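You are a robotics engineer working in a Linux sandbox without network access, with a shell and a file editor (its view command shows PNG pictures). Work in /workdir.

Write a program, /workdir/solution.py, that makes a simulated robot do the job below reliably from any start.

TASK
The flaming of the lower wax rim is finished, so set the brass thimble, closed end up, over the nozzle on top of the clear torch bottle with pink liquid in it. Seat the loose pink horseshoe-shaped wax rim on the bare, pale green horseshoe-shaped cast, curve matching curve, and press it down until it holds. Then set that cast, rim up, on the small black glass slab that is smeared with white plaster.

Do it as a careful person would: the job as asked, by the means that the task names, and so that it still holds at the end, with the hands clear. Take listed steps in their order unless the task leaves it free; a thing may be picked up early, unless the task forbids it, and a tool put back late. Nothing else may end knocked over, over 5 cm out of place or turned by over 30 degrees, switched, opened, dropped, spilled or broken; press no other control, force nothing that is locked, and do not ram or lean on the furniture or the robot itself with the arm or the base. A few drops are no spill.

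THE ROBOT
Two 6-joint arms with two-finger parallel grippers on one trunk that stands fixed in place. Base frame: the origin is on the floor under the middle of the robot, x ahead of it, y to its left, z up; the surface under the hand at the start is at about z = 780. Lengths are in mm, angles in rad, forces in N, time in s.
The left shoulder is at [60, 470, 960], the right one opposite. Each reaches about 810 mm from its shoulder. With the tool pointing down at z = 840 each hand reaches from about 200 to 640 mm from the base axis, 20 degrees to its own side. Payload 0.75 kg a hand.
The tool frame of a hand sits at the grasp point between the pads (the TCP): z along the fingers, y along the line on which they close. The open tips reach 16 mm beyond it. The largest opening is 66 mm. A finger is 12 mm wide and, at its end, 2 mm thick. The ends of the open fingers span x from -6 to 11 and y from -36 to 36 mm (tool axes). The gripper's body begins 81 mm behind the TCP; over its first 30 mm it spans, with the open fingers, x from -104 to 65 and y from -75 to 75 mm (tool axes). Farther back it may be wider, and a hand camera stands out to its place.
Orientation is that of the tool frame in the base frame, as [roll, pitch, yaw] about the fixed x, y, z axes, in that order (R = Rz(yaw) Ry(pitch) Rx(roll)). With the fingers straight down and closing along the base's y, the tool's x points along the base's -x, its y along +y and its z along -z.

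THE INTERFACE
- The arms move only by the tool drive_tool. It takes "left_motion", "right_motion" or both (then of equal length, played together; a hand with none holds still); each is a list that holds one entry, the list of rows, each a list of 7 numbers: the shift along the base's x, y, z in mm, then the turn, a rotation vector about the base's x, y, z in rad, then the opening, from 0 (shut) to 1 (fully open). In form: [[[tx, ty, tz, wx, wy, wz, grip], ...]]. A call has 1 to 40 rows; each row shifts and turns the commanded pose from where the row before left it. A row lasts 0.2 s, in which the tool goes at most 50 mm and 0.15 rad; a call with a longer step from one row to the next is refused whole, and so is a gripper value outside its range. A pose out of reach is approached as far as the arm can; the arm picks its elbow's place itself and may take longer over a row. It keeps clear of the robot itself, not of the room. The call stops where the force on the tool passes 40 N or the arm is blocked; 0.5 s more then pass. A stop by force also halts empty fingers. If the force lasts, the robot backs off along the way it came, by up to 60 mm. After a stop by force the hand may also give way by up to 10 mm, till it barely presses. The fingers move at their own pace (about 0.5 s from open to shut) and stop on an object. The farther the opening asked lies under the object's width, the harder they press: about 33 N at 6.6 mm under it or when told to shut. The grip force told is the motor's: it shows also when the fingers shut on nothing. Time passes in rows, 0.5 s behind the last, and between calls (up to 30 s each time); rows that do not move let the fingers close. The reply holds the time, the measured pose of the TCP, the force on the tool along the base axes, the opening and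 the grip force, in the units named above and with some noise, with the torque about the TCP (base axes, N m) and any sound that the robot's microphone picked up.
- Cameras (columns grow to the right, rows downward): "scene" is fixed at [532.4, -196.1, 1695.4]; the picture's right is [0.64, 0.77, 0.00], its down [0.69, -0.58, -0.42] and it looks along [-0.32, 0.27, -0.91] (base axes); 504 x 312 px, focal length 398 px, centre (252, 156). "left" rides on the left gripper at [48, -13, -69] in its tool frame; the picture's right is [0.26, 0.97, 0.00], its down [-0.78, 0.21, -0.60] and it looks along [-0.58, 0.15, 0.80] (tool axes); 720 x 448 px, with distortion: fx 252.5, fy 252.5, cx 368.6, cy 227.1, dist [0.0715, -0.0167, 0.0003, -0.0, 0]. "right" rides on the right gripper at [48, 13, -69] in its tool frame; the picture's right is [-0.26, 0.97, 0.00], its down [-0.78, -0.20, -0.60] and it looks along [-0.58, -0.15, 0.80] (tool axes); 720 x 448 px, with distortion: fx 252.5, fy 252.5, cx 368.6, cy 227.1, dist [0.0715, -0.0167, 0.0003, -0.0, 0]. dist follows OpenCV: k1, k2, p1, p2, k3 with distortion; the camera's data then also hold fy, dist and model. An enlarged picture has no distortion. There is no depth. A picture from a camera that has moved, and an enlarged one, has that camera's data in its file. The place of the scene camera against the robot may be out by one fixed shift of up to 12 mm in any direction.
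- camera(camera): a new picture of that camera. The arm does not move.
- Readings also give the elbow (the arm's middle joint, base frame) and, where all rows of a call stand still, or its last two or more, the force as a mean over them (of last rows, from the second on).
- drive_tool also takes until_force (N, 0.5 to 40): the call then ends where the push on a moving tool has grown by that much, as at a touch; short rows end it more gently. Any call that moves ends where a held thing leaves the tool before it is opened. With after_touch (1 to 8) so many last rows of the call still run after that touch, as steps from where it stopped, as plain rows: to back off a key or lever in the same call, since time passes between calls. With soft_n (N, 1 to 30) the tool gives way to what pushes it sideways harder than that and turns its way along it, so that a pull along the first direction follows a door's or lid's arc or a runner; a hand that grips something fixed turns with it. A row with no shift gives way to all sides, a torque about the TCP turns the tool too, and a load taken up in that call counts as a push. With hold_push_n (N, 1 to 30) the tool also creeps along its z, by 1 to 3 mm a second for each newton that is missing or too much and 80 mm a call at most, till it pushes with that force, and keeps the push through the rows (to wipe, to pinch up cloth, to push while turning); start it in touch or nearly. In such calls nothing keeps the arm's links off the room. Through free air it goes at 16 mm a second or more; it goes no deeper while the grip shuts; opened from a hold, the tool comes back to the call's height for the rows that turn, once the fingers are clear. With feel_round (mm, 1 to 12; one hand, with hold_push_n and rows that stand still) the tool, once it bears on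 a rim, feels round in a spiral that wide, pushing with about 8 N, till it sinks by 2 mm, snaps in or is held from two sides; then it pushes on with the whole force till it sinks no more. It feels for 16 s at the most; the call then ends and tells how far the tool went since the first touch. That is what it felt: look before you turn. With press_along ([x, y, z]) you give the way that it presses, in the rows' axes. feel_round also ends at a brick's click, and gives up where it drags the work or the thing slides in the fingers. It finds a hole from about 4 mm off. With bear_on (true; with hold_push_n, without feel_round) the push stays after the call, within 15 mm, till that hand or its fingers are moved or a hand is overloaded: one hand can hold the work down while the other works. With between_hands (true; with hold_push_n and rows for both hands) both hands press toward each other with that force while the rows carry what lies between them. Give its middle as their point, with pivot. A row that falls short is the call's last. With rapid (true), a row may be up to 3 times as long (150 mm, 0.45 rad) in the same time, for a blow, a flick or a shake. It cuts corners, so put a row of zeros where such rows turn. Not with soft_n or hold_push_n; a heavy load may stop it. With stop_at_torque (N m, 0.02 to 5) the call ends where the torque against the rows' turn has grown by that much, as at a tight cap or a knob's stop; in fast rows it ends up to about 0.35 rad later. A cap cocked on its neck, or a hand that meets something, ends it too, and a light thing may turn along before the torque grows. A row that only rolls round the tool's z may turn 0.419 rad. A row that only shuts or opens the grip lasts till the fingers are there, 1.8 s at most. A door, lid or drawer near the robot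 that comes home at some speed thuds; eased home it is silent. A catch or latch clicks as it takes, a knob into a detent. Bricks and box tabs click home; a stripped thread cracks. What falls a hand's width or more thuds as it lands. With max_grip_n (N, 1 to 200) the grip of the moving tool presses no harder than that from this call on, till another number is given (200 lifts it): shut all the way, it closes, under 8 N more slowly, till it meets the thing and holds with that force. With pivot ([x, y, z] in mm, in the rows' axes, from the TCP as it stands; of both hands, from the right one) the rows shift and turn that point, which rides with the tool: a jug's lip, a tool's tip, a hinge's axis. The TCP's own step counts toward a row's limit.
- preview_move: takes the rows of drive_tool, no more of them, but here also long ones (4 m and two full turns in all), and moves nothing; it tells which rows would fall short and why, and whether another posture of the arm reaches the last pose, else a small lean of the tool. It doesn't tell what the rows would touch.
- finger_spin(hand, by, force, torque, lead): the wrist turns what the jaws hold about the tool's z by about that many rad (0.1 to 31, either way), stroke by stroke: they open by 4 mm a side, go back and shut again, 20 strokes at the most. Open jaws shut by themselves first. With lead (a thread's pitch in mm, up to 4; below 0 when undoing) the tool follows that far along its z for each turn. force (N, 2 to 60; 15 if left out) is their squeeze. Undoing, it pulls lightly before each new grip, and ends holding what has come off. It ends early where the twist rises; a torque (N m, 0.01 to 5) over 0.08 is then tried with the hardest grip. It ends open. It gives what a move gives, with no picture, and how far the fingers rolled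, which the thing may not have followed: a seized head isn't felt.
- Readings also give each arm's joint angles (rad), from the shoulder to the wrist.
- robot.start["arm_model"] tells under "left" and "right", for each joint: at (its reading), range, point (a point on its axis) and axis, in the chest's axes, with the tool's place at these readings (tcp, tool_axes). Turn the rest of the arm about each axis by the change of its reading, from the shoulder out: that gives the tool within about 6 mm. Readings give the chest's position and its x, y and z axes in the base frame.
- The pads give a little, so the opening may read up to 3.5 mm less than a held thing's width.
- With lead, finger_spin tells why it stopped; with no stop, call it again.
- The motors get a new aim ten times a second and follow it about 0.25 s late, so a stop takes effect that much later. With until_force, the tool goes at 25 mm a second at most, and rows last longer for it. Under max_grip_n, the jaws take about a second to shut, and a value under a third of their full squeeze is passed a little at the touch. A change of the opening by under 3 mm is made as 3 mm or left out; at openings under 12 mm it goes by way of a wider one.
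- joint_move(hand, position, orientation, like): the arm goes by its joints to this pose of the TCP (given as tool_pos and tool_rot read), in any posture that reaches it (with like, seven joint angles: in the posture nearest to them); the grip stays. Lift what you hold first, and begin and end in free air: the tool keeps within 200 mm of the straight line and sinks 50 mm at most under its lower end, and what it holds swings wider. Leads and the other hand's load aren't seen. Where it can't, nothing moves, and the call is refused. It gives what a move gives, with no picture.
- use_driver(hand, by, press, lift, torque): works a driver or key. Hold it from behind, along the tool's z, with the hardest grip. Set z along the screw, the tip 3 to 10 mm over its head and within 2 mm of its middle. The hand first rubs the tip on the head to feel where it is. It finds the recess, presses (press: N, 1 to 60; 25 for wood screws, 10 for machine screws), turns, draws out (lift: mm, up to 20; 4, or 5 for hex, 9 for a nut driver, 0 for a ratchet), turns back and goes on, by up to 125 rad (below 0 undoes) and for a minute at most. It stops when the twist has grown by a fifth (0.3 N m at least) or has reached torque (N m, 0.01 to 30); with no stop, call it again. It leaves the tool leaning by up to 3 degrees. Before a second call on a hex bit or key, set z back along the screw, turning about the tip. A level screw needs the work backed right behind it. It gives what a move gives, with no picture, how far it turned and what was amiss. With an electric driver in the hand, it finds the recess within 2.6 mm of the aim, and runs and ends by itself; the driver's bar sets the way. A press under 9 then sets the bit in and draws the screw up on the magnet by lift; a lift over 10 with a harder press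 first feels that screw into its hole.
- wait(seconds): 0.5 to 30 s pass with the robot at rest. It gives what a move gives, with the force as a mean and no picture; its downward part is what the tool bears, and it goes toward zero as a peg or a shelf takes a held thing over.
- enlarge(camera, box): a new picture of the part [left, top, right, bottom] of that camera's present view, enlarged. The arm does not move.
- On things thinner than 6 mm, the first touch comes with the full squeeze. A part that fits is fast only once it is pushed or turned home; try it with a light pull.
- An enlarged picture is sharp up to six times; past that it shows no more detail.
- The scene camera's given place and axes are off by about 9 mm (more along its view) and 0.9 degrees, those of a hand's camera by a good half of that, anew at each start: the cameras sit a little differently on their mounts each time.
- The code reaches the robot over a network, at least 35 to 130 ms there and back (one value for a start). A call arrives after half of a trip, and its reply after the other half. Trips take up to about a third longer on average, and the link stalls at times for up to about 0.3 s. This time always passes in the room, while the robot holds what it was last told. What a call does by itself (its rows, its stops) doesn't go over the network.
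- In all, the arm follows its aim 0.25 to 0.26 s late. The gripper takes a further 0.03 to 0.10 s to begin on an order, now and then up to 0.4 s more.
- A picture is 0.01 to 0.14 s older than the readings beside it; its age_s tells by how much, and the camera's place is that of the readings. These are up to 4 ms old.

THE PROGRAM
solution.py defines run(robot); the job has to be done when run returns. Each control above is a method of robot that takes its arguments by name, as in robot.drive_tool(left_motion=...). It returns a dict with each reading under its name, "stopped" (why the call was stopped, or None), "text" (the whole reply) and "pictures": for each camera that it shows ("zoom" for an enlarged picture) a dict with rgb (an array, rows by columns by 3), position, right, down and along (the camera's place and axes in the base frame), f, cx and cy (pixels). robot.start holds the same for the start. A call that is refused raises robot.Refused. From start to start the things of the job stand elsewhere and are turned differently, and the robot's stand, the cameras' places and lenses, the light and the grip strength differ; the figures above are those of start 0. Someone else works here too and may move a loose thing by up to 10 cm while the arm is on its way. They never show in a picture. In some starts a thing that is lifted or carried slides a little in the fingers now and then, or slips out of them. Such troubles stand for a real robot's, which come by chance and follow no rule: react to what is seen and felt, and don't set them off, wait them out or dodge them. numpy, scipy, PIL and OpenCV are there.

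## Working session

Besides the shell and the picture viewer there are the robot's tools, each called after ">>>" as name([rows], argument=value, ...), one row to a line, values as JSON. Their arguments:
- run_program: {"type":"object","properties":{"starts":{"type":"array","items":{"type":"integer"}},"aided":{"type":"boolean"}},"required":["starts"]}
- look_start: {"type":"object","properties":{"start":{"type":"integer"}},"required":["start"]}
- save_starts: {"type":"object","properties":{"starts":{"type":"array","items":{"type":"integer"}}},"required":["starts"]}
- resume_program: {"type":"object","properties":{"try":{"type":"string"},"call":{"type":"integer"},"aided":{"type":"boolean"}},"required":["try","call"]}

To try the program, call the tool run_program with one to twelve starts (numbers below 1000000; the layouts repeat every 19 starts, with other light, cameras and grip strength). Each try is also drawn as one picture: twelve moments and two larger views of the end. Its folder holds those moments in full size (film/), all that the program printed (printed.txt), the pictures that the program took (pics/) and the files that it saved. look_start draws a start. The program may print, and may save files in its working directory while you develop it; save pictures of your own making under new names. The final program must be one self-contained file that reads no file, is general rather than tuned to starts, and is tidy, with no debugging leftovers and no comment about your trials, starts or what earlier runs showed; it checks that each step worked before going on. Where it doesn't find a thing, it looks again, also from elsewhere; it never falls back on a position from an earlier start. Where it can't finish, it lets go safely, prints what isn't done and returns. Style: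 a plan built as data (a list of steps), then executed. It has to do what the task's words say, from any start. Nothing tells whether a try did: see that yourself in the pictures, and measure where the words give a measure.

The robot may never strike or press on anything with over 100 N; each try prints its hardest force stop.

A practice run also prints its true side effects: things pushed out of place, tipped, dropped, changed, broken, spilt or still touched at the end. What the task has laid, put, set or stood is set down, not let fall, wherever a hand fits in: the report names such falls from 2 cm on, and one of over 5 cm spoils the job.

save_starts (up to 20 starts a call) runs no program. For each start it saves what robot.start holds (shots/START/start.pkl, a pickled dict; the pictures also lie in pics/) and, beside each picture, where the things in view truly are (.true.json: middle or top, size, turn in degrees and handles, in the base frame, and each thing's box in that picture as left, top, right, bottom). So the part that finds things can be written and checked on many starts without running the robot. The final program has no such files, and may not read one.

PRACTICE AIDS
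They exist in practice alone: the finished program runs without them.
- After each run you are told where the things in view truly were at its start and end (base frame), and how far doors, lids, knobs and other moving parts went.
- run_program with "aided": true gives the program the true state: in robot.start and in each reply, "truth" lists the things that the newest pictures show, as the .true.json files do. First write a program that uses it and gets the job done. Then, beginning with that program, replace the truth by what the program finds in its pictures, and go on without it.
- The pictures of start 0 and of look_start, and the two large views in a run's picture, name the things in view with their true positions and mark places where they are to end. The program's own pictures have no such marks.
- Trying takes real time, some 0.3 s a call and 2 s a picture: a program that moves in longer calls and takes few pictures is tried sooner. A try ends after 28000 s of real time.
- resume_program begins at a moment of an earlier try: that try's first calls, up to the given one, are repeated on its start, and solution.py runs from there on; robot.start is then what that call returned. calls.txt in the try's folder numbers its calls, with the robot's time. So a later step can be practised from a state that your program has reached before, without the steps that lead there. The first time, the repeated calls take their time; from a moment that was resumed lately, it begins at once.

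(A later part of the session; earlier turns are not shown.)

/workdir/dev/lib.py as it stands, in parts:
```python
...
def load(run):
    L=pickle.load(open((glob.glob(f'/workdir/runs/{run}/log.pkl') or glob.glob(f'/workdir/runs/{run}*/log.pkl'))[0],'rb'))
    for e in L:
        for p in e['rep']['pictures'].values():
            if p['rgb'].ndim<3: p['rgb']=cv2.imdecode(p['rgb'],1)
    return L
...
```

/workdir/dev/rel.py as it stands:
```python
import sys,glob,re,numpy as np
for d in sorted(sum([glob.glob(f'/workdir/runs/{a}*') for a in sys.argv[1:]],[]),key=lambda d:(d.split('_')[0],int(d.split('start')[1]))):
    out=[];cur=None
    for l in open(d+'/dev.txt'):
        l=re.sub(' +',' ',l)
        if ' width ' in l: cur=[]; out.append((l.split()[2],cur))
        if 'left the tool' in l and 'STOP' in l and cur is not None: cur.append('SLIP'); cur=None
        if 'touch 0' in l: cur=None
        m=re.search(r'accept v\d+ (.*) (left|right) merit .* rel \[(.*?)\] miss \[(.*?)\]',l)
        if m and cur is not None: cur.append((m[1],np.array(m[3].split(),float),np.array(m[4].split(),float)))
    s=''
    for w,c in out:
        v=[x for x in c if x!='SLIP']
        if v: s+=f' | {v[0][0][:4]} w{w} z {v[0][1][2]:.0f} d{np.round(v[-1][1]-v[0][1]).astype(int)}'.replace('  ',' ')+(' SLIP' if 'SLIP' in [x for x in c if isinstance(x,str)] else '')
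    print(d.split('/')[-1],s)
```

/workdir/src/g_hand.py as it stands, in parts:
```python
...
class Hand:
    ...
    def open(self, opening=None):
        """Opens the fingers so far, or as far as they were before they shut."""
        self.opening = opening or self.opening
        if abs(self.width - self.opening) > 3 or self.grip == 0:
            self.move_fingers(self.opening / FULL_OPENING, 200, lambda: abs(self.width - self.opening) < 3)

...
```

>>> run_program(starts=[0,2,5,12,16,18,21,23,25,26,27,7], aided=true)

```text
start 0: the program ran to its end; ended at 136 s after 98 calls; force stops 0; side effects: none; picture: runs/024_start0/film.png
truly, at the start (base frame, mm): tall snuffing thimble middle [325.0, -228.0, 797.0], turned -35.0 degrees; torch head middle [473.0, -75.0, 916.0], turned 21.0 degrees; lower jaw cast middle [295.0, 145.0, 791.0], turned -15.0 degrees; mixing slab middle [476.0, 79.0, 782.0], turned 144.0 degrees; lower wax rim middle [344.0, 20.0, 790.0], turned -90.0 degrees; alcohol torch middle [473.0, -75.0, 843.0], turned 21.0 degrees; plaster lump middle [434.0, 79.0, 789.0], turned 147.0 degrees; hot rim plate middle [570.0, -134.0, 789.0], turned -87.0 degrees
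truly, at the end (base frame, mm): tall snuffing thimble middle [472.0, -76.0, 926.0], turned -139.0 degrees; torch head middle [473.0, -75.0, 916.0], turned 21.0 degrees; lower jaw cast middle [504.0, 74.0, 796.0], turned 70.0 degrees; mixing slab middle [476.0, 79.0, 782.0], turned 144.0 degrees; sponge middle [555.0, -350.0, 796.0]; alcohol torch middle [473.0, -75.0, 843.0], turned 21.0 degrees; plaster lump middle [434.0, 79.0, 789.0], turned 147.0 degrees
truly, parts that move: curing box door turns from 0 (shut) to 115 (open) degrees: 0 at the start, 0 to 0 on the way, 0 at the end; start button slides from 0 (shut) to 3 (open) mm: -0 at the start, -0 to -0 on the way, -0 at the end; tooth box lid turns from 0 (shut) to 170 (open) degrees: -0 at the start, -0 to -0 on the way, -0 at the end; tooth box lid turns from 0 (shut) to 170 (open) degrees: -0 at the start, -0 to -0 on the way, -0 at the end; tooth box lid turns from 0 (shut) to 170 (open) degrees: -0 at the start, -0 to -0 on the way, -0 at the end; tooth box lid turns from 0 (shut) to 170 (open) degrees: -0 at the start, -0 to -0 on the way, -0 at the end; pliers handle turns from 0 (shut) to -22 (open) degrees: 0 at the start, 0 to 0 on the way, 0 at the end; tooth box lid turns from 0 (shut) to 170 (open) degrees: -0 at the start, -0 to -0 on the way, -0 at the end

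start 2: the program ran to its end; ended at 155 s after 168 calls; force stops 0; side effects: torch snuffer tipped; torch snuffer was dropped, not set down; picture: runs/024_start2/film.png
truly, at the start (base frame, mm): tall snuffing thimble middle [437.0, 7.0, 797.0], turned 104.0 degrees; torch head middle [351.0, -140.0, 916.0], turned 95.0 degrees; lower jaw cast middle [334.0, 252.0, 791.0], turned 36.0 degrees; mixing slab middle [468.0, 109.0, 782.0], turned 80.0 degrees; alcohol torch middle [351.0, -140.0, 843.0], turned 95.0 degrees; lower wax rim middle [344.0, 20.0, 790.0], turned -90.0 degrees; plaster lump middle [449.0, 147.0, 789.0], turned 83.0 degrees; hot rim plate middle [570.0, -134.0, 789.0], turned -87.0 degrees; wax stick middle [679.0, 243.0, 785.0], turned -117.0 degrees; wax spatula middle [684.0, 280.0, 790.0], turned -130.0 degrees; wax stick middle [694.0, 239.0, 786.0], turned -120.0 degrees
truly, at the end (base frame, mm): tall snuffing thimble middle [492.0, 8.0, 795.0], turned 82.0 degrees; torch head middle [351.0, -140.0, 916.0], turned 95.0 degrees; lower jaw cast middle [334.0, 252.0, 791.0], turned 36.0 degrees; mixing slab middle [468.0, 109.0, 782.0], turned 80.0 degrees; alcohol torch middle [351.0, -140.0, 843.0], turned 95.0 degrees; plaster lump middle [449.0, 147.0, 789.0], turned 83.0 degrees; sponge middle [555.0, -350.0, 796.0]; lower wax rim middle [344.0, 20.0, 790.0], turned -90.0 degrees
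truly, parts that move: tooth box lid turns from 0 (shut) to 170 (open) degrees: -0 at the start, -0 to -0 on the way, -0 at the end; tooth box lid turns from 0 (shut) to 170 (open) degrees: -0 at the start, -0 to -0 on the way, -0 at the end; tooth box lid turns from 0 (shut) to 170 (open) degrees: -0 at the start, -0 to -0 on the way, -0 at the end; dial turns from 0 (shut) to 355 (open) degrees: 0 at the start, 0 to 0 on the way, 0 at the end; tooth box lid turns from 0 (shut) to 170 (open) degrees: -0 at the start, -0 to -0 on the way, -0 at the end; pliers handle turns from 0 (shut) to -22 (open) degrees: 0 at the start, 0 to 0 on the way, 0 at the end; curing box door turns from 0 (shut) to 115 (open) degrees: 0 at the start, 0 to 0 on the way, 0 at the end; start button slides from 0 (shut) to 3 (open) mm: -0 at the start, -0 to -0 on the way, -0 at the end
stopped in row 8 (right hand): the held thing left the tool; the commanded pose is now the measured one
the thimble is nowhere to be seen
the thimble is nowhere to be seen
the thimble is nowhere to be seen
Not done: set the thimble over the torch's nozzle
Not done: seat the rim on the cast and press it until it holds
Not done: set the cast on the slab

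start 5: the program ran to its end; ended at 137 s after 106 calls; force stops 0; side effects: none; picture: runs/024_start5/film.png
truly, at the start (base frame, mm): tall snuffing thimble middle [251.0, -69.0, 797.0], turned -23.0 degrees; torch head middle [466.0, -72.0, 916.0], turned -44.0 degrees; lower jaw cast middle [287.0, 270.0, 791.0], turned -82.0 degrees; mixing slab middle [474.0, 124.0, 782.0], turned 29.0 degrees; lower wax rim middle [344.0, 70.0, 790.0], turned -90.0 degrees; alcohol torch middle [466.0, -72.0, 843.0], turned -44.0 degrees; plaster lump middle [491.0, 163.0, 789.0], turned 32.0 degrees; hot rim plate middle [570.0, -84.0, 789.0], turned -87.0 degrees; sponge middle [555.0, -300.0, 796.0]
truly, at the end (base frame, mm): tall snuffing thimble middle [465.0, -72.0, 926.0], turned -125.0 degrees; torch head middle [466.0, -72.0, 916.0], turned -44.0 degrees; lower jaw cast middle [450.0, 110.0, 796.0], turned -136.0 degrees; mixing slab middle [474.0, 124.0, 782.0], turned 30.0 degrees; lower wax rim middle [447.0, 113.0, 809.0], turned -136.0 degrees; plaster lump middle [491.0, 163.0, 789.0], turned 33.0 degrees; alcohol torch middle [466.0, -72.0, 843.0], turned -44.0 degrees; sponge middle [555.0, -300.0, 796.0]
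truly, parts that move: curing box door turns from 0 (shut) to 115 (open) degrees: 0 at the start, 0 to 0 on the way, 0 at the end; start button slides from 0 (shut) to 3 (open) mm: -0 at the start, -0 to -0 on the way, -0 at the end; tooth box lid turns from 0 (shut) to 170 (open) degrees: -0 at the start, -0 to -0 on the way, -0 at the end; tooth box lid turns from 0 (shut) to 170 (open) degrees: -0 at the start, -0 to -0 on the way, -0 at the end; tooth box lid turns from 0 (shut) to 170 (open) degrees: -0 at the start, -0 to -0 on the way, -0 at the end; pliers handle turns from 0 (shut) to -22 (open) degrees: 0 at the start, 0 to 0 on the way, 0 at the end; tooth box lid turns from 0 (shut) to 170 (open) degrees: -0 at the start, -0 to -0 on the way, -0 at the end; tooth box lid turns from 0 (shut) to 170 (open) degrees: -0 at the start, -0 to -0 on the way, -0 at the end
stopped in row 9 (left hand): the held thing left the tool; the commanded pose is now the measured one

start 12: the program ran to its end; ended at 116 s after 91 calls; force stops 0; side effects: none; picture: runs/024_start12/film.png
truly, at the start (base frame, mm): tall snuffing thimble middle [260.0, -71.0, 797.0], turned 81.0 degrees; torch head middle [392.0, -57.0, 916.0], turned 95.0 degrees; lower jaw cast middle [443.0, 250.0, 791.0], turned 152.0 degrees; mixing slab middle [463.0, 56.0, 782.0], turned -5.0 degrees; alcohol torch middle [392.0, -57.0, 843.0], turned 95.0 degrees; lower wax rim middle [344.0, 20.0, 790.0], turned -90.0 degrees; plaster lump middle [499.0, 78.0, 789.0], turned -2.0 degrees; hot rim plate middle [570.0, -134.0, 789.0], turned -87.0 degrees
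truly, at the end (base frame, mm): tall snuffing thimble middle [392.0, -57.0, 926.0], turned -24.0 degrees; torch head middle [392.0, -57.0, 916.0], turned 95.0 degrees; lower jaw cast middle [435.0, 59.0, 796.0], turned -155.0 degrees; mixing slab middle [463.0, 56.0, 782.0], turned -5.0 degrees; alcohol torch middle [392.0, -57.0, 843.0], turned 95.0 degrees; lower wax rim middle [433.0, 63.0, 809.0], turned -155.0 degrees; sponge middle [555.0, -350.0, 796.0]
truly, parts that move: curing box door turns from 0 (shut) to 115 (open) degrees: 0 at the start, 0 to 0 on the way, 0 at the end; tooth box lid turns from 0 (shut) to 170 (open) degrees: -0 at the start, -0 to -0 on the way, -0 at the end; tooth box lid turns from 0 (shut) to 170 (open) degrees: -0 at the start, -0 to -0 on the way, -0 at the end; tooth box lid turns from 0 (shut) to 170 (open) degrees: -0 at the start, -0 to -0 on the way, -0 at the end; tooth box lid turns from 0 (shut) to 170 (open) degrees: -0 at the start, -0 to -0 on the way, -0 at the end; pliers handle turns from 0 (shut) to -22 (open) degrees: 0 at the start, 0 to 0 on the way, 0 at the end

start 16: the program ran to its end; ended at 111 s after 90 calls; force stops 0; side effects: none; picture: runs/024_start16/film.png
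truly, at the start (base frame, mm): tall snuffing thimble middle [451.0, -207.0, 797.0], turned -119.0 degrees; torch head middle [480.0, -110.0, 916.0], turned 72.0 degrees; lower jaw cast middle [285.0, 114.0, 791.0], turned -67.0 degrees; mixing slab middle [498.0, 76.0, 782.0], turned 24.0 degrees; alcohol torch middle [480.0, -110.0, 843.0], turned 72.0 degrees; lower wax rim middle [344.0, -30.0, 790.0], turned -90.0 degrees; plaster lump middle [519.0, 113.0, 789.0], turned 27.0 degrees; hot rim plate middle [570.0, -184.0, 789.0], turned -87.0 degrees; sponge middle [555.0, -400.0, 796.0]
truly, at the end (base frame, mm): tall snuffing thimble middle [477.0, -110.0, 926.0], turned 160.0 degrees; torch head middle [480.0, -110.0, 916.0], turned 72.0 degrees; lower jaw cast middle [471.0, 64.0, 796.0], turned -126.0 degrees; mixing slab middle [498.0, 76.0, 782.0], turned 24.0 degrees; alcohol torch middle [480.0, -110.0, 843.0], turned 72.0 degrees; sponge middle [555.0, -400.0, 796.0]; lower wax rim middle [467.0, 67.0, 809.0], turned -126.0 degrees
truly, parts that move: curing box door turns from 0 (shut) to 115 (open) degrees: 0 at the start, 0 to 0 on the way, 0 at the end; tooth box lid turns from 0 (shut) to 170 (open) degrees: -0 at the start, -0 to -0 on the way, -0 at the end; kitchen scale tare button slides from 0 (shut) to 2 (open) mm: -0 at the start, -0 to -0 on the way, -0 at the end; dial turns from 0 (shut) to 355 (open) degrees: 0 at the start, 0 to 0 on the way, 0 at the end; tooth box lid turns from 0 (shut) to 170 (open) degrees: -0 at the start, -0 to -0 on the way, -0 at the end; tooth box lid turns from 0 (shut) to 170 (open) degrees: -0 at the start, -0 to -0 on the way, -0 at the end; pliers handle turns from 0 (shut) to -22 (open)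 degrees: 0 at the start, 0 to 0 on the way, 0 at the end

start 18: the program ran to its end; ended at 135 s after 113 calls; force stops 0; side effects: none; picture: runs/024_start18/film.png
truly, at the start (base frame, mm): tall snuffing thimble middle [254.0, 46.0, 797.0], turned 32.0 degrees; torch head middle [447.0, -186.0, 916.0], turned 89.0 degrees; lower jaw cast middle [284.0, 136.0, 791.0], turned 18.0 degrees; mixing slab middle [461.0, 71.0, 782.0], turned 1.0 degrees; lower wax rim middle [344.0, 20.0, 790.0], turned -90.0 degrees; alcohol torch middle [447.0, -186.0, 843.0], turned 89.0 degrees; plaster lump middle [495.0, 96.0, 789.0], turned 4.0 degrees; hot rim plate middle [570.0, -134.0, 789.0], turned -87.0 degrees
truly, at the end (base frame, mm): tall snuffing thimble middle [447.0, -187.0, 926.0], turned -137.0 degrees; torch head middle [447.0, -186.0, 916.0], turned 89.0 degrees; lower jaw cast middle [448.0, 57.0, 796.0], turned 61.0 degrees; mixing slab middle [461.0, 71.0, 782.0], turned 1.0 degrees; alcohol torch middle [447.0, -186.0, 843.0], turned 89.0 degrees; sponge middle [555.0, -350.0, 796.0]; lower wax rim middle [452.0, 55.0, 809.0], turned 62.0 degrees; plaster lump middle [495.0, 96.0, 789.0], turned 4.0 degrees
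truly, parts that move: curing box door turns from 0 (shut) to 115 (open) degrees: 0 at the start, 0 to 0 on the way, 0 at the end; start button slides from 0 (shut) to 3 (open) mm: -0 at the start, -0 to -0 on the way, -0 at the end; tooth box lid turns from 0 (shut) to 170 (open) degrees: -0 at the start, -0 to -0 on the way, -0 at the end; top drawer slides from 0 (shut) to 320 (open) mm: 0 at the start, 0 to 0 on the way, 0 at the end; tooth box lid turns from 0 (shut) to 170 (open) degrees: -0 at the start, -0 to -0 on the way, -0 at the end; tooth box lid turns from 0 (shut) to 170 (open) degrees: -0 at the start, -0 to -0 on the way, -0 at the end
the left hand has lost its hold

start 21: the program ran to its end; ended at 167 s after 148 calls; force stops 1, the hardest at 40 N; side effects: none; picture: runs/024_start21/film.png
truly, at the start (base frame, mm): tall snuffing thimble middle [437.0, 7.0, 797.0], turned 104.0 degrees; torch head middle [351.0, -140.0, 916.0], turned 95.0 degrees; lower jaw cast middle [334.0, 252.0, 791.0], turned 36.0 degrees; mixing slab middle [468.0, 109.0, 782.0], turned 80.0 degrees; alcohol torch middle [351.0, -140.0, 843.0], turned 95.0 degrees; lower wax rim middle [344.0, 20.0, 790.0], turned -90.0 degrees; plaster lump middle [449.0, 147.0, 789.0], turned 83.0 degrees; hot rim plate middle [570.0, -134.0, 789.0], turned -87.0 degrees; wax stick middle [679.0, 243.0, 785.0], turned -117.0 degrees; wax spatula middle [684.0, 280.0, 790.0], turned -130.0 degrees; wax stick middle [694.0, 239.0, 786.0], turned -120.0 degrees
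truly, at the end (base frame, mm): tall snuffing thimble middle [350.0, -141.0, 926.0], turned 44.0 degrees; torch head middle [351.0, -140.0, 916.0], turned 95.0 degrees; lower jaw cast middle [477.0, 81.0, 796.0], turned 35.0 degrees; mixing slab middle [468.0, 109.0, 782.0], turned 80.0 degrees; alcohol torch middle [351.0, -140.0, 843.0], turned 95.0 degrees; plaster lump middle [449.0, 147.0, 789.0], turned 83.0 degrees; sponge middle [555.0, -350.0, 796.0]; lower wax rim middle [480.0, 77.0, 809.0], turned 35.0 degrees
truly, parts that move: tooth box lid turns from 0 (shut) to 170 (open) degrees: -0 at the start, -0 to -0 on the way, -0 at the end; tooth box lid turns from 0 (shut) to 170 (open) degrees: -0 at the start, -0 to -0 on the way, -0 at the end; tooth box lid turns from 0 (shut) to 170 (open) degrees: -0 at the start, -0 to -0 on the way, -0 at the end; tooth box lid turns from 0 (shut) to 170 (open) degrees: -0 at the start, -0 to -0 on the way, -0 at the end; curing box door turns from 0 (shut) to 115 (open) degrees: 0 at the start, 0 to 0 on the way, 0 at the end; pliers handle turns from 0 (shut) to -22 (open) degrees: 0 at the start, 0 to 0 on the way, 0 at the end
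the rim does not hold on the cast
the rim does not hold on the cast
the rim has to be taken anew

start 23: the program ran to its end; ended at 117 s after 82 calls; force stops 0; side effects: none; picture: runs/024_start23/film.png
truly, at the start (base frame, mm): tall snuffing thimble middle [381.0, -140.0, 797.0], turned 137.0 degrees; torch head middle [442.0, -58.0, 916.0], turned 113.0 degrees; lower jaw cast middle [359.0, 186.0, 791.0], turned -112.0 degrees; mixing slab middle [509.0, 83.0, 782.0], turned 101.0 degrees; alcohol torch middle [442.0, -58.0, 843.0], turned 113.0 degrees; lower wax rim middle [344.0, 20.0, 790.0], turned -90.0 degrees; plaster lump middle [478.0, 112.0, 789.0], turned 104.0 degrees; hot rim plate middle [570.0, -134.0, 789.0], turned -87.0 degrees
truly, at the end (base frame, mm): tall snuffing thimble middle [442.0, -60.0, 926.0], turned 95.0 degrees; torch head middle [442.0, -58.0, 916.0], turned 113.0 degrees; lower jaw cast middle [522.0, 64.0, 796.0], turned 41.0 degrees; mixing slab middle [509.0, 83.0, 782.0], turned 101.0 degrees; alcohol torch middle [442.0, -58.0, 843.0], turned 113.0 degrees; sponge middle [555.0, -350.0, 796.0]; plaster lump middle [478.0, 112.0, 789.0], turned 104.0 degrees
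truly, parts that move: curing box door turns from 0 (shut) to 115 (open) degrees: 0 at the start, 0 to 0 on the way, 0 at the end; start button slides from 0 (shut) to 3 (open) mm: -0 at the start, -0 to -0 on the way, -0 at the end; tooth box lid turns from 0 (shut) to 170 (open) degrees: -0 at the start, -0 to -0 on the way, -0 at the end; tooth box lid turns from 0 (shut) to 170 (open) degrees: -0 at the start, -0 to -0 on the way, -0 at the end; tooth box lid turns from 0 (shut) to 170 (open) degrees: -0 at the start, -0 to -0 on the way, -0 at the end; tooth box lid turns from 0 (shut) to 170 (open) degrees: -0 at the start, -0 to -0 on the way, -0 at the end; pliers handle turns from 0 (shut) to -22 (open) degrees: 0 at the start, 0 to 0 on the way, 0 at the end; tooth box lid turns from 0 (shut) to 170 (open) degrees: -0 at the start, -0 to -0 on the way, -0 at the end

start 25: the program ran to its end; ended at 128 s after 109 calls; force stops 0; side effects: none; picture: runs/024_start25/film.png
truly, at the start (base frame, mm): tall snuffing thimble middle [279.0, 17.0, 797.0], turned -81.0 degrees; torch head middle [480.0, -85.0, 916.0], turned -172.0 degrees; lower jaw cast middle [362.0, 164.0, 791.0], turned 142.0 degrees; mixing slab middle [505.0, 125.0, 782.0], turned 33.0 degrees; lower wax rim middle [344.0, 20.0, 790.0], turned -90.0 degrees; alcohol torch middle [480.0, -85.0, 843.0], turned -172.0 degrees; plaster lump middle [520.0, 164.0, 789.0], turned 36.0 degrees; hot rim plate middle [570.0, -134.0, 789.0], turned -87.0 degrees
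truly, at the end (base frame, mm): tall snuffing thimble middle [479.0, -85.0, 926.0], turned -40.0 degrees; torch head middle [480.0, -85.0, 916.0], turned -172.0 degrees; lower jaw cast middle [483.0, 108.0, 796.0], turned -133.0 degrees; mixing slab middle [505.0, 125.0, 782.0], turned 33.0 degrees; lower wax rim middle [479.0, 111.0, 809.0], turned -133.0 degrees; sponge middle [555.0, -350.0, 796.0]; alcohol torch middle [480.0, -85.0, 843.0], turned -172.0 degrees; plaster lump middle [520.0, 164.0, 789.0], turned 36.0 degrees
truly, parts that move: curing box door turns from 0 (shut) to 115 (open) degrees: 0 at the start, 0 to 0 on the way, 0 at the end; tooth box lid turns from 0 (shut) to 170 (open) degrees: -0 at the start, -0 to -0 on the way, -0 at the end; tooth box lid turns from 0 (shut) to 170 (open) degrees: -0 at the start, -0 to -0 on the way, -0 at the end; tooth box lid turns from 0 (shut) to 170 (open) degrees: -0 at the start, -0 to -0 on the way, -0 at the end; tooth box lid turns from 0 (shut) to 170 (open) degrees: -0 at the start, -0 to -0 on the way, -0 at the end; pliers handle turns from 0 (shut) to -22 (open) degrees: 0 at the start, 0 to 0 on the way, 0 at the end
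stopped in row 2 (left hand): the held thing left the tool; the commanded pose is now the measured one

start 26: the program ran to its end; ended at 138 s after 101 calls; force stops 0; side effects: none; picture: runs/024_start26/film.png
truly, at the start (base frame, mm): tall snuffing thimble middle [319.0, -154.0, 797.0], turned -77.0 degrees; torch head middle [406.0, -32.0, 916.0], turned -10.0 degrees; lower jaw cast middle [404.0, 286.0, 791.0], turned 50.0 degrees; mixing slab middle [518.0, 140.0, 782.0], turned 68.0 degrees; alcohol torch middle [406.0, -32.0, 843.0], turned -10.0 degrees; lower wax rim middle [394.0, 70.0, 790.0], turned -90.0 degrees; plaster lump middle [507.0, 181.0, 789.0], turned 71.0 degrees; hot rim plate middle [620.0, -84.0, 789.0], turned -87.0 degrees
truly, at the end (base frame, mm): tall snuffing thimble middle [405.0, -33.0, 926.0], turned -119.0 degrees; torch head middle [406.0, -32.0, 916.0], turned -10.0 degrees; lower jaw cast middle [520.0, 108.0, 796.0], turned 39.0 degrees; mixing slab middle [518.0, 140.0, 782.0], turned 68.0 degrees; plaster lump middle [507.0, 181.0, 789.0], turned 71.0 degrees; alcohol torch middle [406.0, -32.0, 843.0], turned -10.0 degrees; lower wax rim middle [524.0, 104.0, 809.0], turned 39.0 degrees
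truly, parts that move: top drawer slides from 0 (shut) to 320 (open) mm: 0 at the start, 0 to 0 on the way, 0 at the end; middle drawer slides from 0 (shut) to 320 (open) mm: 0 at the start, 0 to 0 on the way, 0 at the end; curing box door turns from 0 (shut) to 115 (open) degrees: 0 at the start, 0 to 0 on the way, 0 at the end; tooth box lid turns from 0 (shut) to 170 (open) degrees: -0 at the start, -0 to -0 on the way, -0 at the end; tooth box lid turns from 0 (shut) to 170 (open) degrees: -0 at the start, -0 to -0 on the way, -0 at the end; tooth box lid turns from 0 (shut) to 170 (open) degrees: -0 at the start, -0 to -0 on the way, -0 at the end; tooth box lid turns from 0 (shut) to 170 (open) degrees: -0 at the start, -0 to -0 on the way, -0 at the end; pliers handle turns from 0 (shut) to -22 (open) degrees: 0 at the start, 0 to 0 on the way, 0 at the end
stopped in row 3 (left hand): the held thing left the tool; the commanded pose is now the measured one

start 27: the program ran to its end; ended at 125 s after 101 calls; force stops 0; side effects: none; picture: runs/024_start27/film.png
truly, at the start (base frame, mm): tall snuffing thimble middle [340.0, -263.0, 797.0], turned 153.0 degrees; torch head middle [406.0, -211.0, 916.0], turned 79.0 degrees; lower jaw cast middle [302.0, 124.0, 791.0], turned 140.0 degrees; mixing slab middle [496.0, 133.0, 782.0], turned -96.0 degrees; alcohol torch middle [406.0, -211.0, 843.0], turned 79.0 degrees; lower wax rim middle [344.0, -30.0, 790.0], turned -90.0 degrees; plaster lump middle [518.0, 96.0, 789.0], turned -93.0 degrees; hot rim plate middle [570.0, -184.0, 789.0], turned -87.0 degrees; sponge middle [555.0, -400.0, 796.0]
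truly, at the end (base frame, mm): tall snuffing thimble middle [406.0, -212.0, 926.0], turned 91.0 degrees; torch head middle [406.0, -211.0, 916.0], turned 79.0 degrees; lower jaw cast middle [486.0, 163.0, 796.0], turned -125.0 degrees; mixing slab middle [496.0, 133.0, 782.0], turned -96.0 degrees; alcohol torch middle [406.0, -211.0, 843.0], turned 79.0 degrees; lower wax rim middle [482.0, 166.0, 809.0], turned -126.0 degrees; sponge middle [555.0, -400.0, 796.0]; hot rim plate middle [570.0, -184.0, 789.0], turned -87.0 degrees
truly, parts that move: kitchen scale tare button slides from 0 (shut) to 2 (open) mm: -0 at the start, -0 to -0 on the way, -0 at the end; curing box door turns from 0 (shut) to 115 (open) degrees: 0 at the start, 0 to 0 on the way, 0 at the end; start button slides from 0 (shut) to 3 (open) mm: -0 at the start, -0 to -0 on the way, -0 at the end; tooth box lid turns from 0 (shut) to 170 (open) degrees: -0 at the start, -0 to -0 on the way, -0 at the end; pliers handle turns from 0 (shut) to -22 (open) degrees: 0 at the start, 0 to 0 on the way, 0 at the end

start 7: the program ran to its end; ended at 137 s after 115 calls; force stops 0; side effects: none; picture: runs/024_start7/film.png
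truly, at the start (base frame, mm): tall snuffing thimble middle [319.0, -154.0, 797.0], turned -77.0 degrees; torch head middle [406.0, -32.0, 916.0], turned -10.0 degrees; lower jaw cast middle [404.0, 286.0, 791.0], turned 50.0 degrees; mixing slab middle [518.0, 140.0, 782.0], turned 68.0 degrees; alcohol torch middle [406.0, -32.0, 843.0], turned -10.0 degrees; lower wax rim middle [394.0, 70.0, 790.0], turned -90.0 degrees; plaster lump middle [507.0, 181.0, 789.0], turned 71.0 degrees; hot rim plate middle [620.0, -84.0, 789.0], turned -87.0 degrees
truly, at the end (base frame, mm): tall snuffing thimble middle [404.0, -34.0, 926.0], turned -139.0 degrees; torch head middle [406.0, -32.0, 916.0], turned -10.0 degrees; lower jaw cast middle [520.0, 109.0, 796.0], turned 38.0 degrees; mixing slab middle [518.0, 140.0, 782.0], turned 68.0 degrees; plaster lump middle [507.0, 181.0, 789.0], turned 71.0 degrees; alcohol torch middle [406.0, -32.0, 843.0], turned -10.0 degrees; lower wax rim middle [523.0, 104.0, 809.0], turned 38.0 degrees
truly, parts that move: middle drawer slides from 0 (shut) to 320 (open) mm: 0 at the start, 0 to 0 on the way, 0 at the end; curing box door turns from 0 (shut) to 115 (open) degrees: 0 at the start, 0 to 0 on the way, 0 at the end; tooth box lid turns from 0 (shut) to 170 (open) degrees: -0 at the start, -0 to -0 on the way, -0 at the end; pliers handle turns from 0 (shut) to -22 (open) degrees: 0 at the start, 0 to 0 on the way, 0 at the end; tooth box lid turns from 0 (shut) to 170 (open) degrees: -0 at the start, -0 to -0 on the way, -0 at the end; tooth box lid turns from 0 (shut) to 170 (open) degrees: -0 at the start, -0 to -0 on the way, -0 at the end; tooth box lid turns from 0 (shut) to 170 (open) degrees: -0 at the start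, -0 to -0 on the way, -0 at the end
```

```bash
cd /workdir; python3 dev/sum.py 024 | cut -c1-700; python3 dev/rel.py 024; head -60 runs/024_start2/dev.txt | cut -c1-260 | sed 's/  */ /g' | tail -42
```

```text
024_start0 [5]v014 slab merit 0.53; [18]v020 thimble sur 13; [48] SNAP; [90]v072 thimble sur 11
024_start2 [3]v009 rim merit 0.55; [17] TEXT ['heard: thud']; [17] STOP stopped in row 8 (right hand): the held thing left the tool; the commanded pose is now the measured ; [17] T: stopped in row 8 (right hand): the held thing left the tool; the commanded pose is now the measured on; [23]v020 rej thimble left 0.33; [24]v021 rej thimble scene 0.46; [25]v022 rej thimble left 0.42; [29]v023 rej thimble left 0.31; [30]v024 rej thimble scene 0.45; [35]v025 rej thimble left 0.61; [36]v026 rej thimble scene 0.24; [37]v027 rej thimble scene 0.34; [42]v028 rej thimble scene 0.23; [43]v029 rej thimble scene 0.56; [44]v030 rej thimble scene 0.33; [49]v031 rej thimble scene 0.23; [50]v032 rej thimble s
024_start5 [48] SNAP; [70] STOP stopped in row 9 (left hand): the held thing left the tool; the commanded pose is now the measured o; [70] T: stopped in row 9 (left hand): the held thing left the tool; the commanded pose is now the measured one; [76]v056 rej cast with the rim right 0.00; [76]v057 rej cast with the rim scene 0.55
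024_start7 [5]v015 slab merit 0.57; relay; [58]v047 rim sur 6; [79] SNAP; [82]v061 rim sur 5; [114]v083 thimble sur 6
024_start12 [55] SNAP
024_start16 [4]v012 cast merit 0.67; [18]v020 thimble sur 8; [25]v026 thimble sur 16; [49]v042 rim sur 34; [53] SNAP
024_start18 [2]v006 torch merit 0.61; [38]v034 rim sur 6; [45] STOP stopped in row 1 (left hand): the held thing left the tool; the commanded pose is now the measured o; [46] T: the left hand has lost its hold; [52]v038 rej rim right 0.00; [52]v039 rej rim scene 0.38; [75] SNAP; [107]v077 cast with the rim sur 6
024_start21 [18]v020 thimble sur 17; [29]v031 torch sur 5; [44]v038 rim sur 24; press9; press13; press17; press21; press25; [59]v046 rim sur 12; [59]v047 cast sur 17; [61]v049 rej cast left 0.27; [61] T: the rim does not hold on the cast; press9; press13; press17; press21; [76] STOP stopped in row 3 (left hand): the force on the tool passed its limit at 40 N (the readings are from ; [79]v061 rej cast left 0.31; [79] T: the rim does not hold on the cast; [86]v064 rim sur 16; [89] T: the rim has to be taken anew; [111] SNAP
024_start23 [3]v009 rim merit 0.67; [18]v020 thimble sur 9; [47] SNAP
024_start25 [44]v036 rim sur 29; [47] STOP stopped in row 2 (left hand): the held thing left the tool; the commanded pose is now the measured o; [47] T: stopped in row 2 (left hand): the held thing left the tool; the commanded pose is now the measured one; [53]v041 rej rim right 0.00; [53]v042 rej rim scene 0.60; [71] SNAP
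024_start26 [4]v011 cast merit 0.67; [4]v012 cast merit 0.60; [38] STOP stopped in row 3 (left hand): the held thing left the tool; the commanded pose is now the measured o; [38] T: stopped in row 3 (left hand): the held thing left the tool; the commanded pose is now the measured one; [45]v036 rej rim left 0.60; [45]v037 rej rim right 0.15; [48]v038 rim sur 8; [67] SNAP
024_start27 [3]v009 rim merit 0.63; [60] SNAP; [63]v054 rim sur 7
024_start0  | thim w28.80 z 27 d[2 0 3] | rim w50.90 z 26 d[0 0 0] | cast w53.00 z 38 d[0 0 0]
024_start2  | thim w28.60 z 31 d[0 0 0] SLIP
024_start5  | thim w28.80 z 27 d[-1 0 1] | rim w51.20 z 27 d[0 0 0] | cast w51.80 z 42 d[0 0 0] SLIP | cast w51.20 z 39 d[0 0 0]
024_start7  | thim w28.70 z 29 d[ 0 0 -1] | rim w17.90 z 31 d[0 0 0] | rim w51.50 z 27 d[0 0 0] | cast w52.20 z 40 d[0 0 0]
024_start12  | thim w28.90 z 28 d[0 0 0] | rim w51.60 z 18 d[0 0 0] | cast w50.30 z 38 d[0 0 0]
024_start16  | thim w28.80 z 28 d[0 0 3] | rim w50.20 z 25 d[-4 0 0] | cast w51.20 z 37 d[0 0 0]
024_start18  | thim w28.50 z 27 d[0 0 0] | rim w52.50 z 28 d[0 2 2] | cast w53.70 z 39 d[0 0 1]
024_start21  | thim w28.70 z 25 d[0 0 4] | rim w50.90 z 26 d[1 2 7] | rim w51.70 z 28 d[ 1 0 -1] | cast w53.00 z 39 d[1 0 0]
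024_start23  | thim w28.60 z 25 d[0 0 3] | rim w50.50 z 25 d[0 0 0] | cast w52.40 z 39 d[0 0 0]
024_start25  | thim w28.60 z 28 d[0 0 0] | rim w50.70 z 26 d[-4 1 -1] SLIP | rim w49.60 z 24 d[0 0 0] | cast w50.70 z 38 d[0 0 0]
024_start26  | thim w28.60 z 28 d[0 0 0] | rim w49.00 z 27 d[ 1 0 -1] | cast w52.40 z 41 d[0 0 0]
024_start27  | thim w28.40 z 25 d[0 0 0] | rim w51.90 z 24 d[ 1 0 -1] | cast w50.50 z 39 d[0 0 0]
[4] candidate slab scene 0.57 0.98 [466.6 103.8]
[5] accept v013 slab scene merit 0.96 con 0.00 ag 0.96 len 805 sur 1.38 at [467.5 104.3 782.5] yaw 80.3 tilt 0.0 TRUE [468.0, 109.0, 782.0] 80.0 0
[5] accept v014 slab left merit 0.96 con 0.00 ag 0.96 len 650 sur 1.86 at [469.1 104.2 782.4] yaw 80.3 tilt 0.1 TRUE [468.0, 109.0, 782.0] 80.0 0
[5] accept v015 slab right merit 1.00 con 0.00 ag 1.00 len 144 sur 2.17 at [469.3 104.3 782.3] yaw 80.3 tilt 0.0 TRUE [468.0, 109.0, 782.0] 80.0 0
[5] grasp 1.13 ('right', 66.0, array([ 8.2, 11.6, -55.2]))
[5] view thimble [0. 0. 0.] 196.36 226.80
[5] route left 0 75.00 100.00 100.00
[6] follow left 10 [ -30.8 -579.9 621.9 -14.3 -61.4 -571.5] [-2.1 -8.3 -8.2 -4.2 -3.8 2. ] [ 2.1 -0. 4.3]
[6] route right 0 24.77 100.00 49.77
[7] follow right 14 [ -179. 344.8 49.2 65. -685.1 -1172.7] [-1.4 2.6 7.3 7.2 0.8 -2.7] [-1.7 -1.4 -4. ]
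[8] accept v016 thimble right merit 0.99 con 0.00 ag 0.99 len 188 sur 0.73 at [439.4 1.8 797. ] yaw -5.1 tilt 0.1 TRUE [437.0, 7.0, 797.0] 104.0 0
[9] follow right 4 [ -4.1 79. -36.6 -6.1 -56.7 -15.8] [-2.2 -3. -1.6 -1.2 2.1 -9.6] [ 1.5 -0.6 2.3]
[10] accept v017 thimble right merit 1.00 con 0.00 ag 1.00 len 192 sur 0.45 at [439.3 1.7 797. ] yaw -5.8 tilt 0.1 TRUE [437.0, 7.0, 797.0] 104.0 0
[10] align [1. 1.8 2.4 0. 0.1 1.2]
[11] follow right 4 [ 7.3 67. -17. -2.8 -58. 24.1] [ 2.7 -12. 18.2 -0.8 -16.5 -1.7] [-1.3 0.6 2.1]
[12] accept v018 thimble right merit 1.00 con 0.00 ag 1.00 len 194 sur 0.51 at [439.2 1.4 797. ] yaw -5.4 tilt 0.1 TRUE [437.0, 7.0, 797.0] 104.0 0
[12] align [ 0.5 -1.7 2.4 -0.1 0.6 -0. ]
[14] width 28.60 12.90
[15] follow right 3 [ -1. -18.5 -29.2 5.8 57.3 -1.6] [-1.1 16.2 -8.8 6.4 2.2 -2.8] [-0.2 0.3 -6.9]
[16] accept v019 thimble right merit 0.94 con 0.00 ag 0.94 len 151 sur 1.30 at [438.6 1.8 815.5] yaw -5.5 tilt 1.3 rel [ 7.2 -0.6 30.8] miss [ 0.8 0.1 -1.1 1.3 -1.1 0.1] TRUE [437.0, 7.0, 815.0] 104.0 1
[16] view torch [0. 0. 0.] 886.67 943.30
[16] route right 1005.14 2.00 11.64 22.91
[17] TEXT ['heard: thud']
[17] STOP stopped in row 8 (right hand): the held thing left the tool; the commanded pose is now the measured one [445.8 25.7 995.3]
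[17] TROUBLE stopped in row 8 (right hand): the held thing left the tool; the commanded pose is now the measured one
[19] follow right 4 [ -0.4 28.4 -194. -2. 172.6 4.5] [ -0.5 12. -14.7 -0.3 9.8 0.5] [ 1. 0.7 -2.7]
[22] candidate thimble left 0.26 0.74 [ 577.5 -309.5]
[23] reject v020 thimble left merit 0.33 con 0.00 ag 0.33 len 86
[23] candidate thimble scene 0.17 0.66 [544.5 494. ]
[24] reject v021 thimble scene merit 0.46 con 0.46 ag 0.46 len 70
[24] candidate thimble left 0.14 0.53 [503.6 7.6]
[25] reject v022 thimble left merit 0.42 con 0.57 ag 0.42 len 184
[28] candidate thimble left 0.23 0.70 [ 577.8 -309.8]
[29] reject v023 thimble left merit 0.31 con 0.00 ag 0.31 len 86
[29] candidate thimble scene 0.16 0.63 [544.5 494. ]
[30] reject v024 thimble scene merit 0.45 con 0.46 ag 0.45 len 70
[30] candidate thimble left 0.11 0.48 [503.6 7.6]
[30] route right 0 75.00 100.00 100.00
[31] follow right 21 [ -190. -1135.1 1269.1 -24.9 345.3 157.4] [ 8.8 -14.1 -24.5 -4.3 20. 9.7] [-1.1 0.5 10.6]
[31] route left 0 75.00 100.00 100.00
[32] follow left 12 [ 333.7 444.2 -222. -315.2 -637.5 562.9] [ -0.5 18.5 -2. 16.5 9. -15.1] [-1.7 -0.8 -8.8]
[34] candidate thimble left 0.51 0.92 [492.4 3. ]
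```

View /workdir/runs/024_start2/film.png

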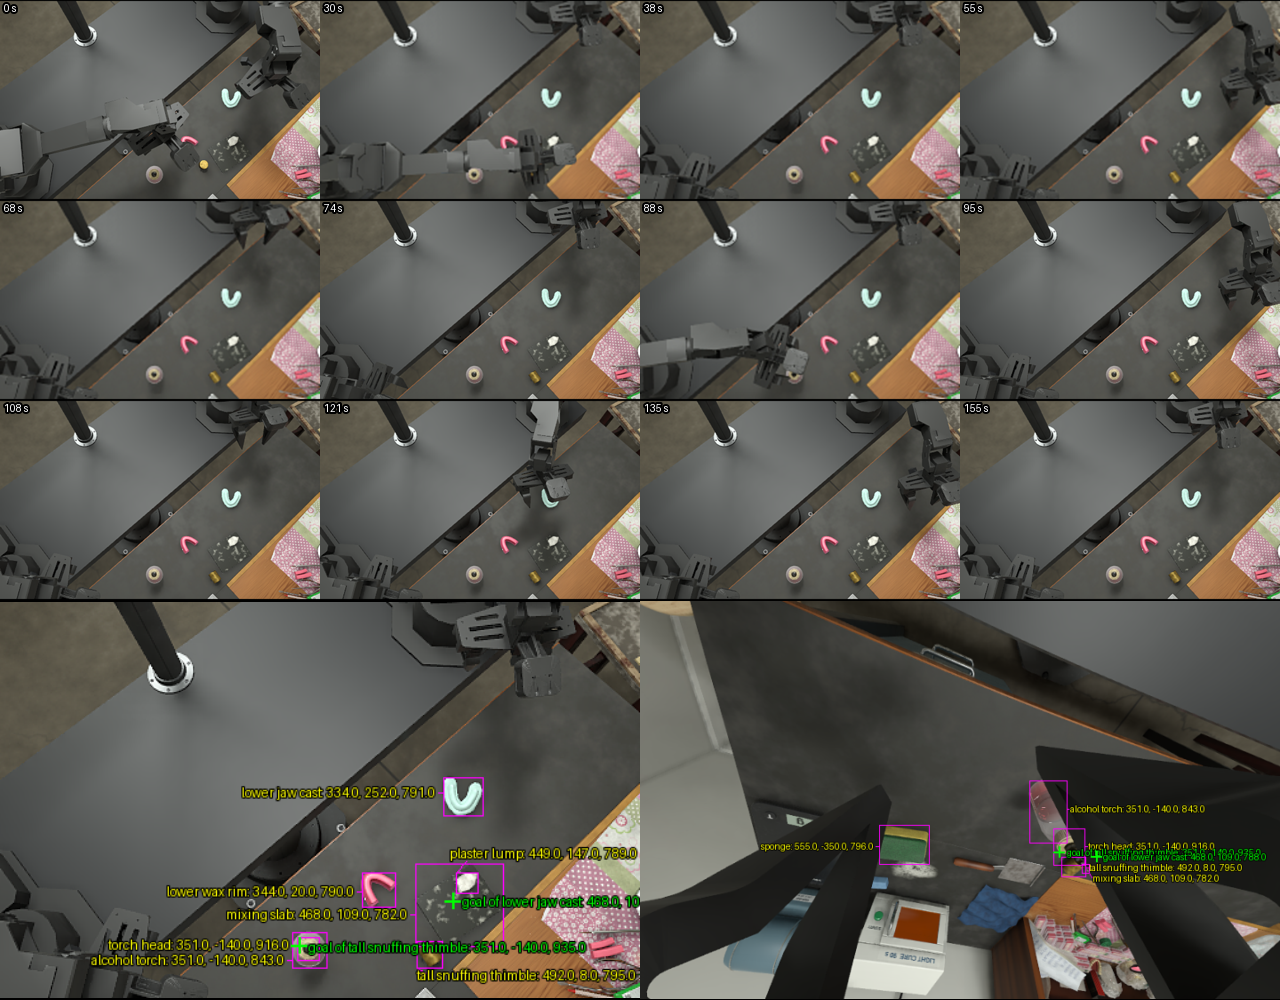

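```bash
cd /workdir/runs/024_start2; grep -n "candidate thimble" dev.txt | sed 's/  */ /g' | awk '{x=$7; gsub(/\[/,"",x); print}' | grep -E "\[ ?(4[89][0-9]|50[0-9])\." | head -30; ls | head -100 | tr '\n' ' '; python3 - <<'EOF'
import pickle,numpy as np
np.set_printoptions(precision=2,suppress=True)
s=pickle.load(open('/workdir/shots/0/start.pkl','rb')); print(np.array(s['arm_model']['left']['range']))
EOF
```

```text
49:[24] candidate thimble left 0.14 0.53 [503.6 7.6]
55:[30] candidate thimble left 0.11 0.48 [503.6 7.6]
60:[34] candidate thimble left 0.51 0.92 [492.4 3. ]
62:[35] candidate thimble scene 0.36 0.83 [501.6 2.1]
70:[41] candidate thimble scene 0.37 0.83 [501.6 1.7]
80:[48] candidate thimble scene 0.36 0.82 [501.6 1.7]
84:[50] candidate thimble left 0.10 0.42 [500. 0.4]
89:[54] candidate thimble scene 0.36 0.83 [501.6 1.7]
93:[56] candidate thimble right 0.08 0.40 [496. -5.1]
98:[60] candidate thimble scene 0.36 0.83 [501.6 2.1]
107:[66] candidate thimble scene 0.36 0.83 [501.6 2.1]
113:[71] candidate thimble scene 0.36 0.83 [501.6 2.1]
119:[77] candidate thimble scene 0.36 0.82 [501.6 1.7]
123:[79] candidate thimble left 0.15 0.56 [503.1 7.2]
129:[84] candidate thimble left 0.54 0.95 [491.6 3. ]
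131:[85] candidate thimble scene 0.36 0.83 [501.6 2.1]
139:[91] candidate thimble scene 0.36 0.83 [501.6 1.7]
148:[97] candidate thimble scene 0.37 0.83 [501.6 2.1]
157:[103] candidate thimble scene 0.36 0.83 [501.6 2.1]
161:[105] candidate thimble right 0.06 0.34 [496.1 -6. ]
166:[109] candidate thimble scene 0.36 0.83 [501.6 1.7]
175:[115] candidate thimble scene 0.36 0.83 [501.6 1.7]
181:[120] candidate thimble scene 0.35 0.81 [501.6 1.7]
187:[126] candidate thimble scene 0.34 0.81 [501.6 2.1]
197:[133] candidate thimble left 0.47 0.89 [492.4 3. ]
199:[134] candidate thimble scene 0.36 0.82 [501.6 2.1]
207:[140] candidate thimble scene 0.36 0.82 [501.6 2.1]
216:[146] candidate thimble scene 0.37 0.83 [501.6 2.1]
220:[148] candidate thimble left 0.12 0.46 [499.9 -0.5]
225:[152] candidate thimble scene 0.36 0.83 [501.6 2.1]
calls.txt dev.txt film film.png log.pkl pics printed.txt solution.py v001_thimble.jpg v002_thimble.jpg v003_thimble.jpg v004_torch.jpg v005_torch.jpg v006_torch.jpg v007_rim.jpg v008_rim.jpg v009_rim.jpg v010_cast.jpg v011_cast.jpg v012_cast.jpg v013_slab.jpg v014_slab.jpg v015_slab.jpg v016_thimble.jpg v017_thimble.jpg v018_thimble.jpg v019_thimble.jpg v020_thimble.jpg v021_thimble.jpg v022_thimble.jpg v023_thimble.jpg v024_thimble.jpg v025_thimble.jpg v026_thimble.jpg v027_thimble.jpg v028_thimble.jpg v029_thimble.jpg v030_thimble.jpg v031_thimble.jpg v032_thimble.jpg v033_thimble.jpg v034_thimble.jpg v035_thimble.jpg v036_thimble.jpg v037_thimble.jpg v038_thimble.jpg v039_thimble.jpg v040_thimble.jpg v041_thimble.jpg v042_thimble.jpg v043_thimble.jpg v044_thimble.jpg v045_thimble.jpg v046_thimble.jpg v047_thimble.jpg v048_thimble.jpg v049_thimble.jpg v050_thimble.jpg v051_thimble.jpg v052_thimble.jpg v053_thimble.jpg v054_thimble.jpg v055_thimble.jpg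 v056_thimble.jpg v057_thimble.jpg v058_thimble.jpg v059_thimble.jpg v060_thimble.jpg v061_thimble.jpg v062_thimble.jpg v063_thimble.jpg v064_thimble.jpg v065_thimble.jpg v066_thimble.jpg v067_thimble.jpg v068_thimble.jpg v069_thimble.jpg v070_thimble.jpg v071_thimble.jpg v072_thimble.jpg v073_thimble.jpg v074_thimble.jpg v075_thimble.jpg v076_thimble.jpg v077_thimble.jpg [[-3.05  3.05]
 [-1.82  1.22]
 [ 0.    0.  ]
 [ 0.03  3.11]
 [-3.05  3.05]
 [-1.83  2.2 ]
 [-3.05  3.05]]
```

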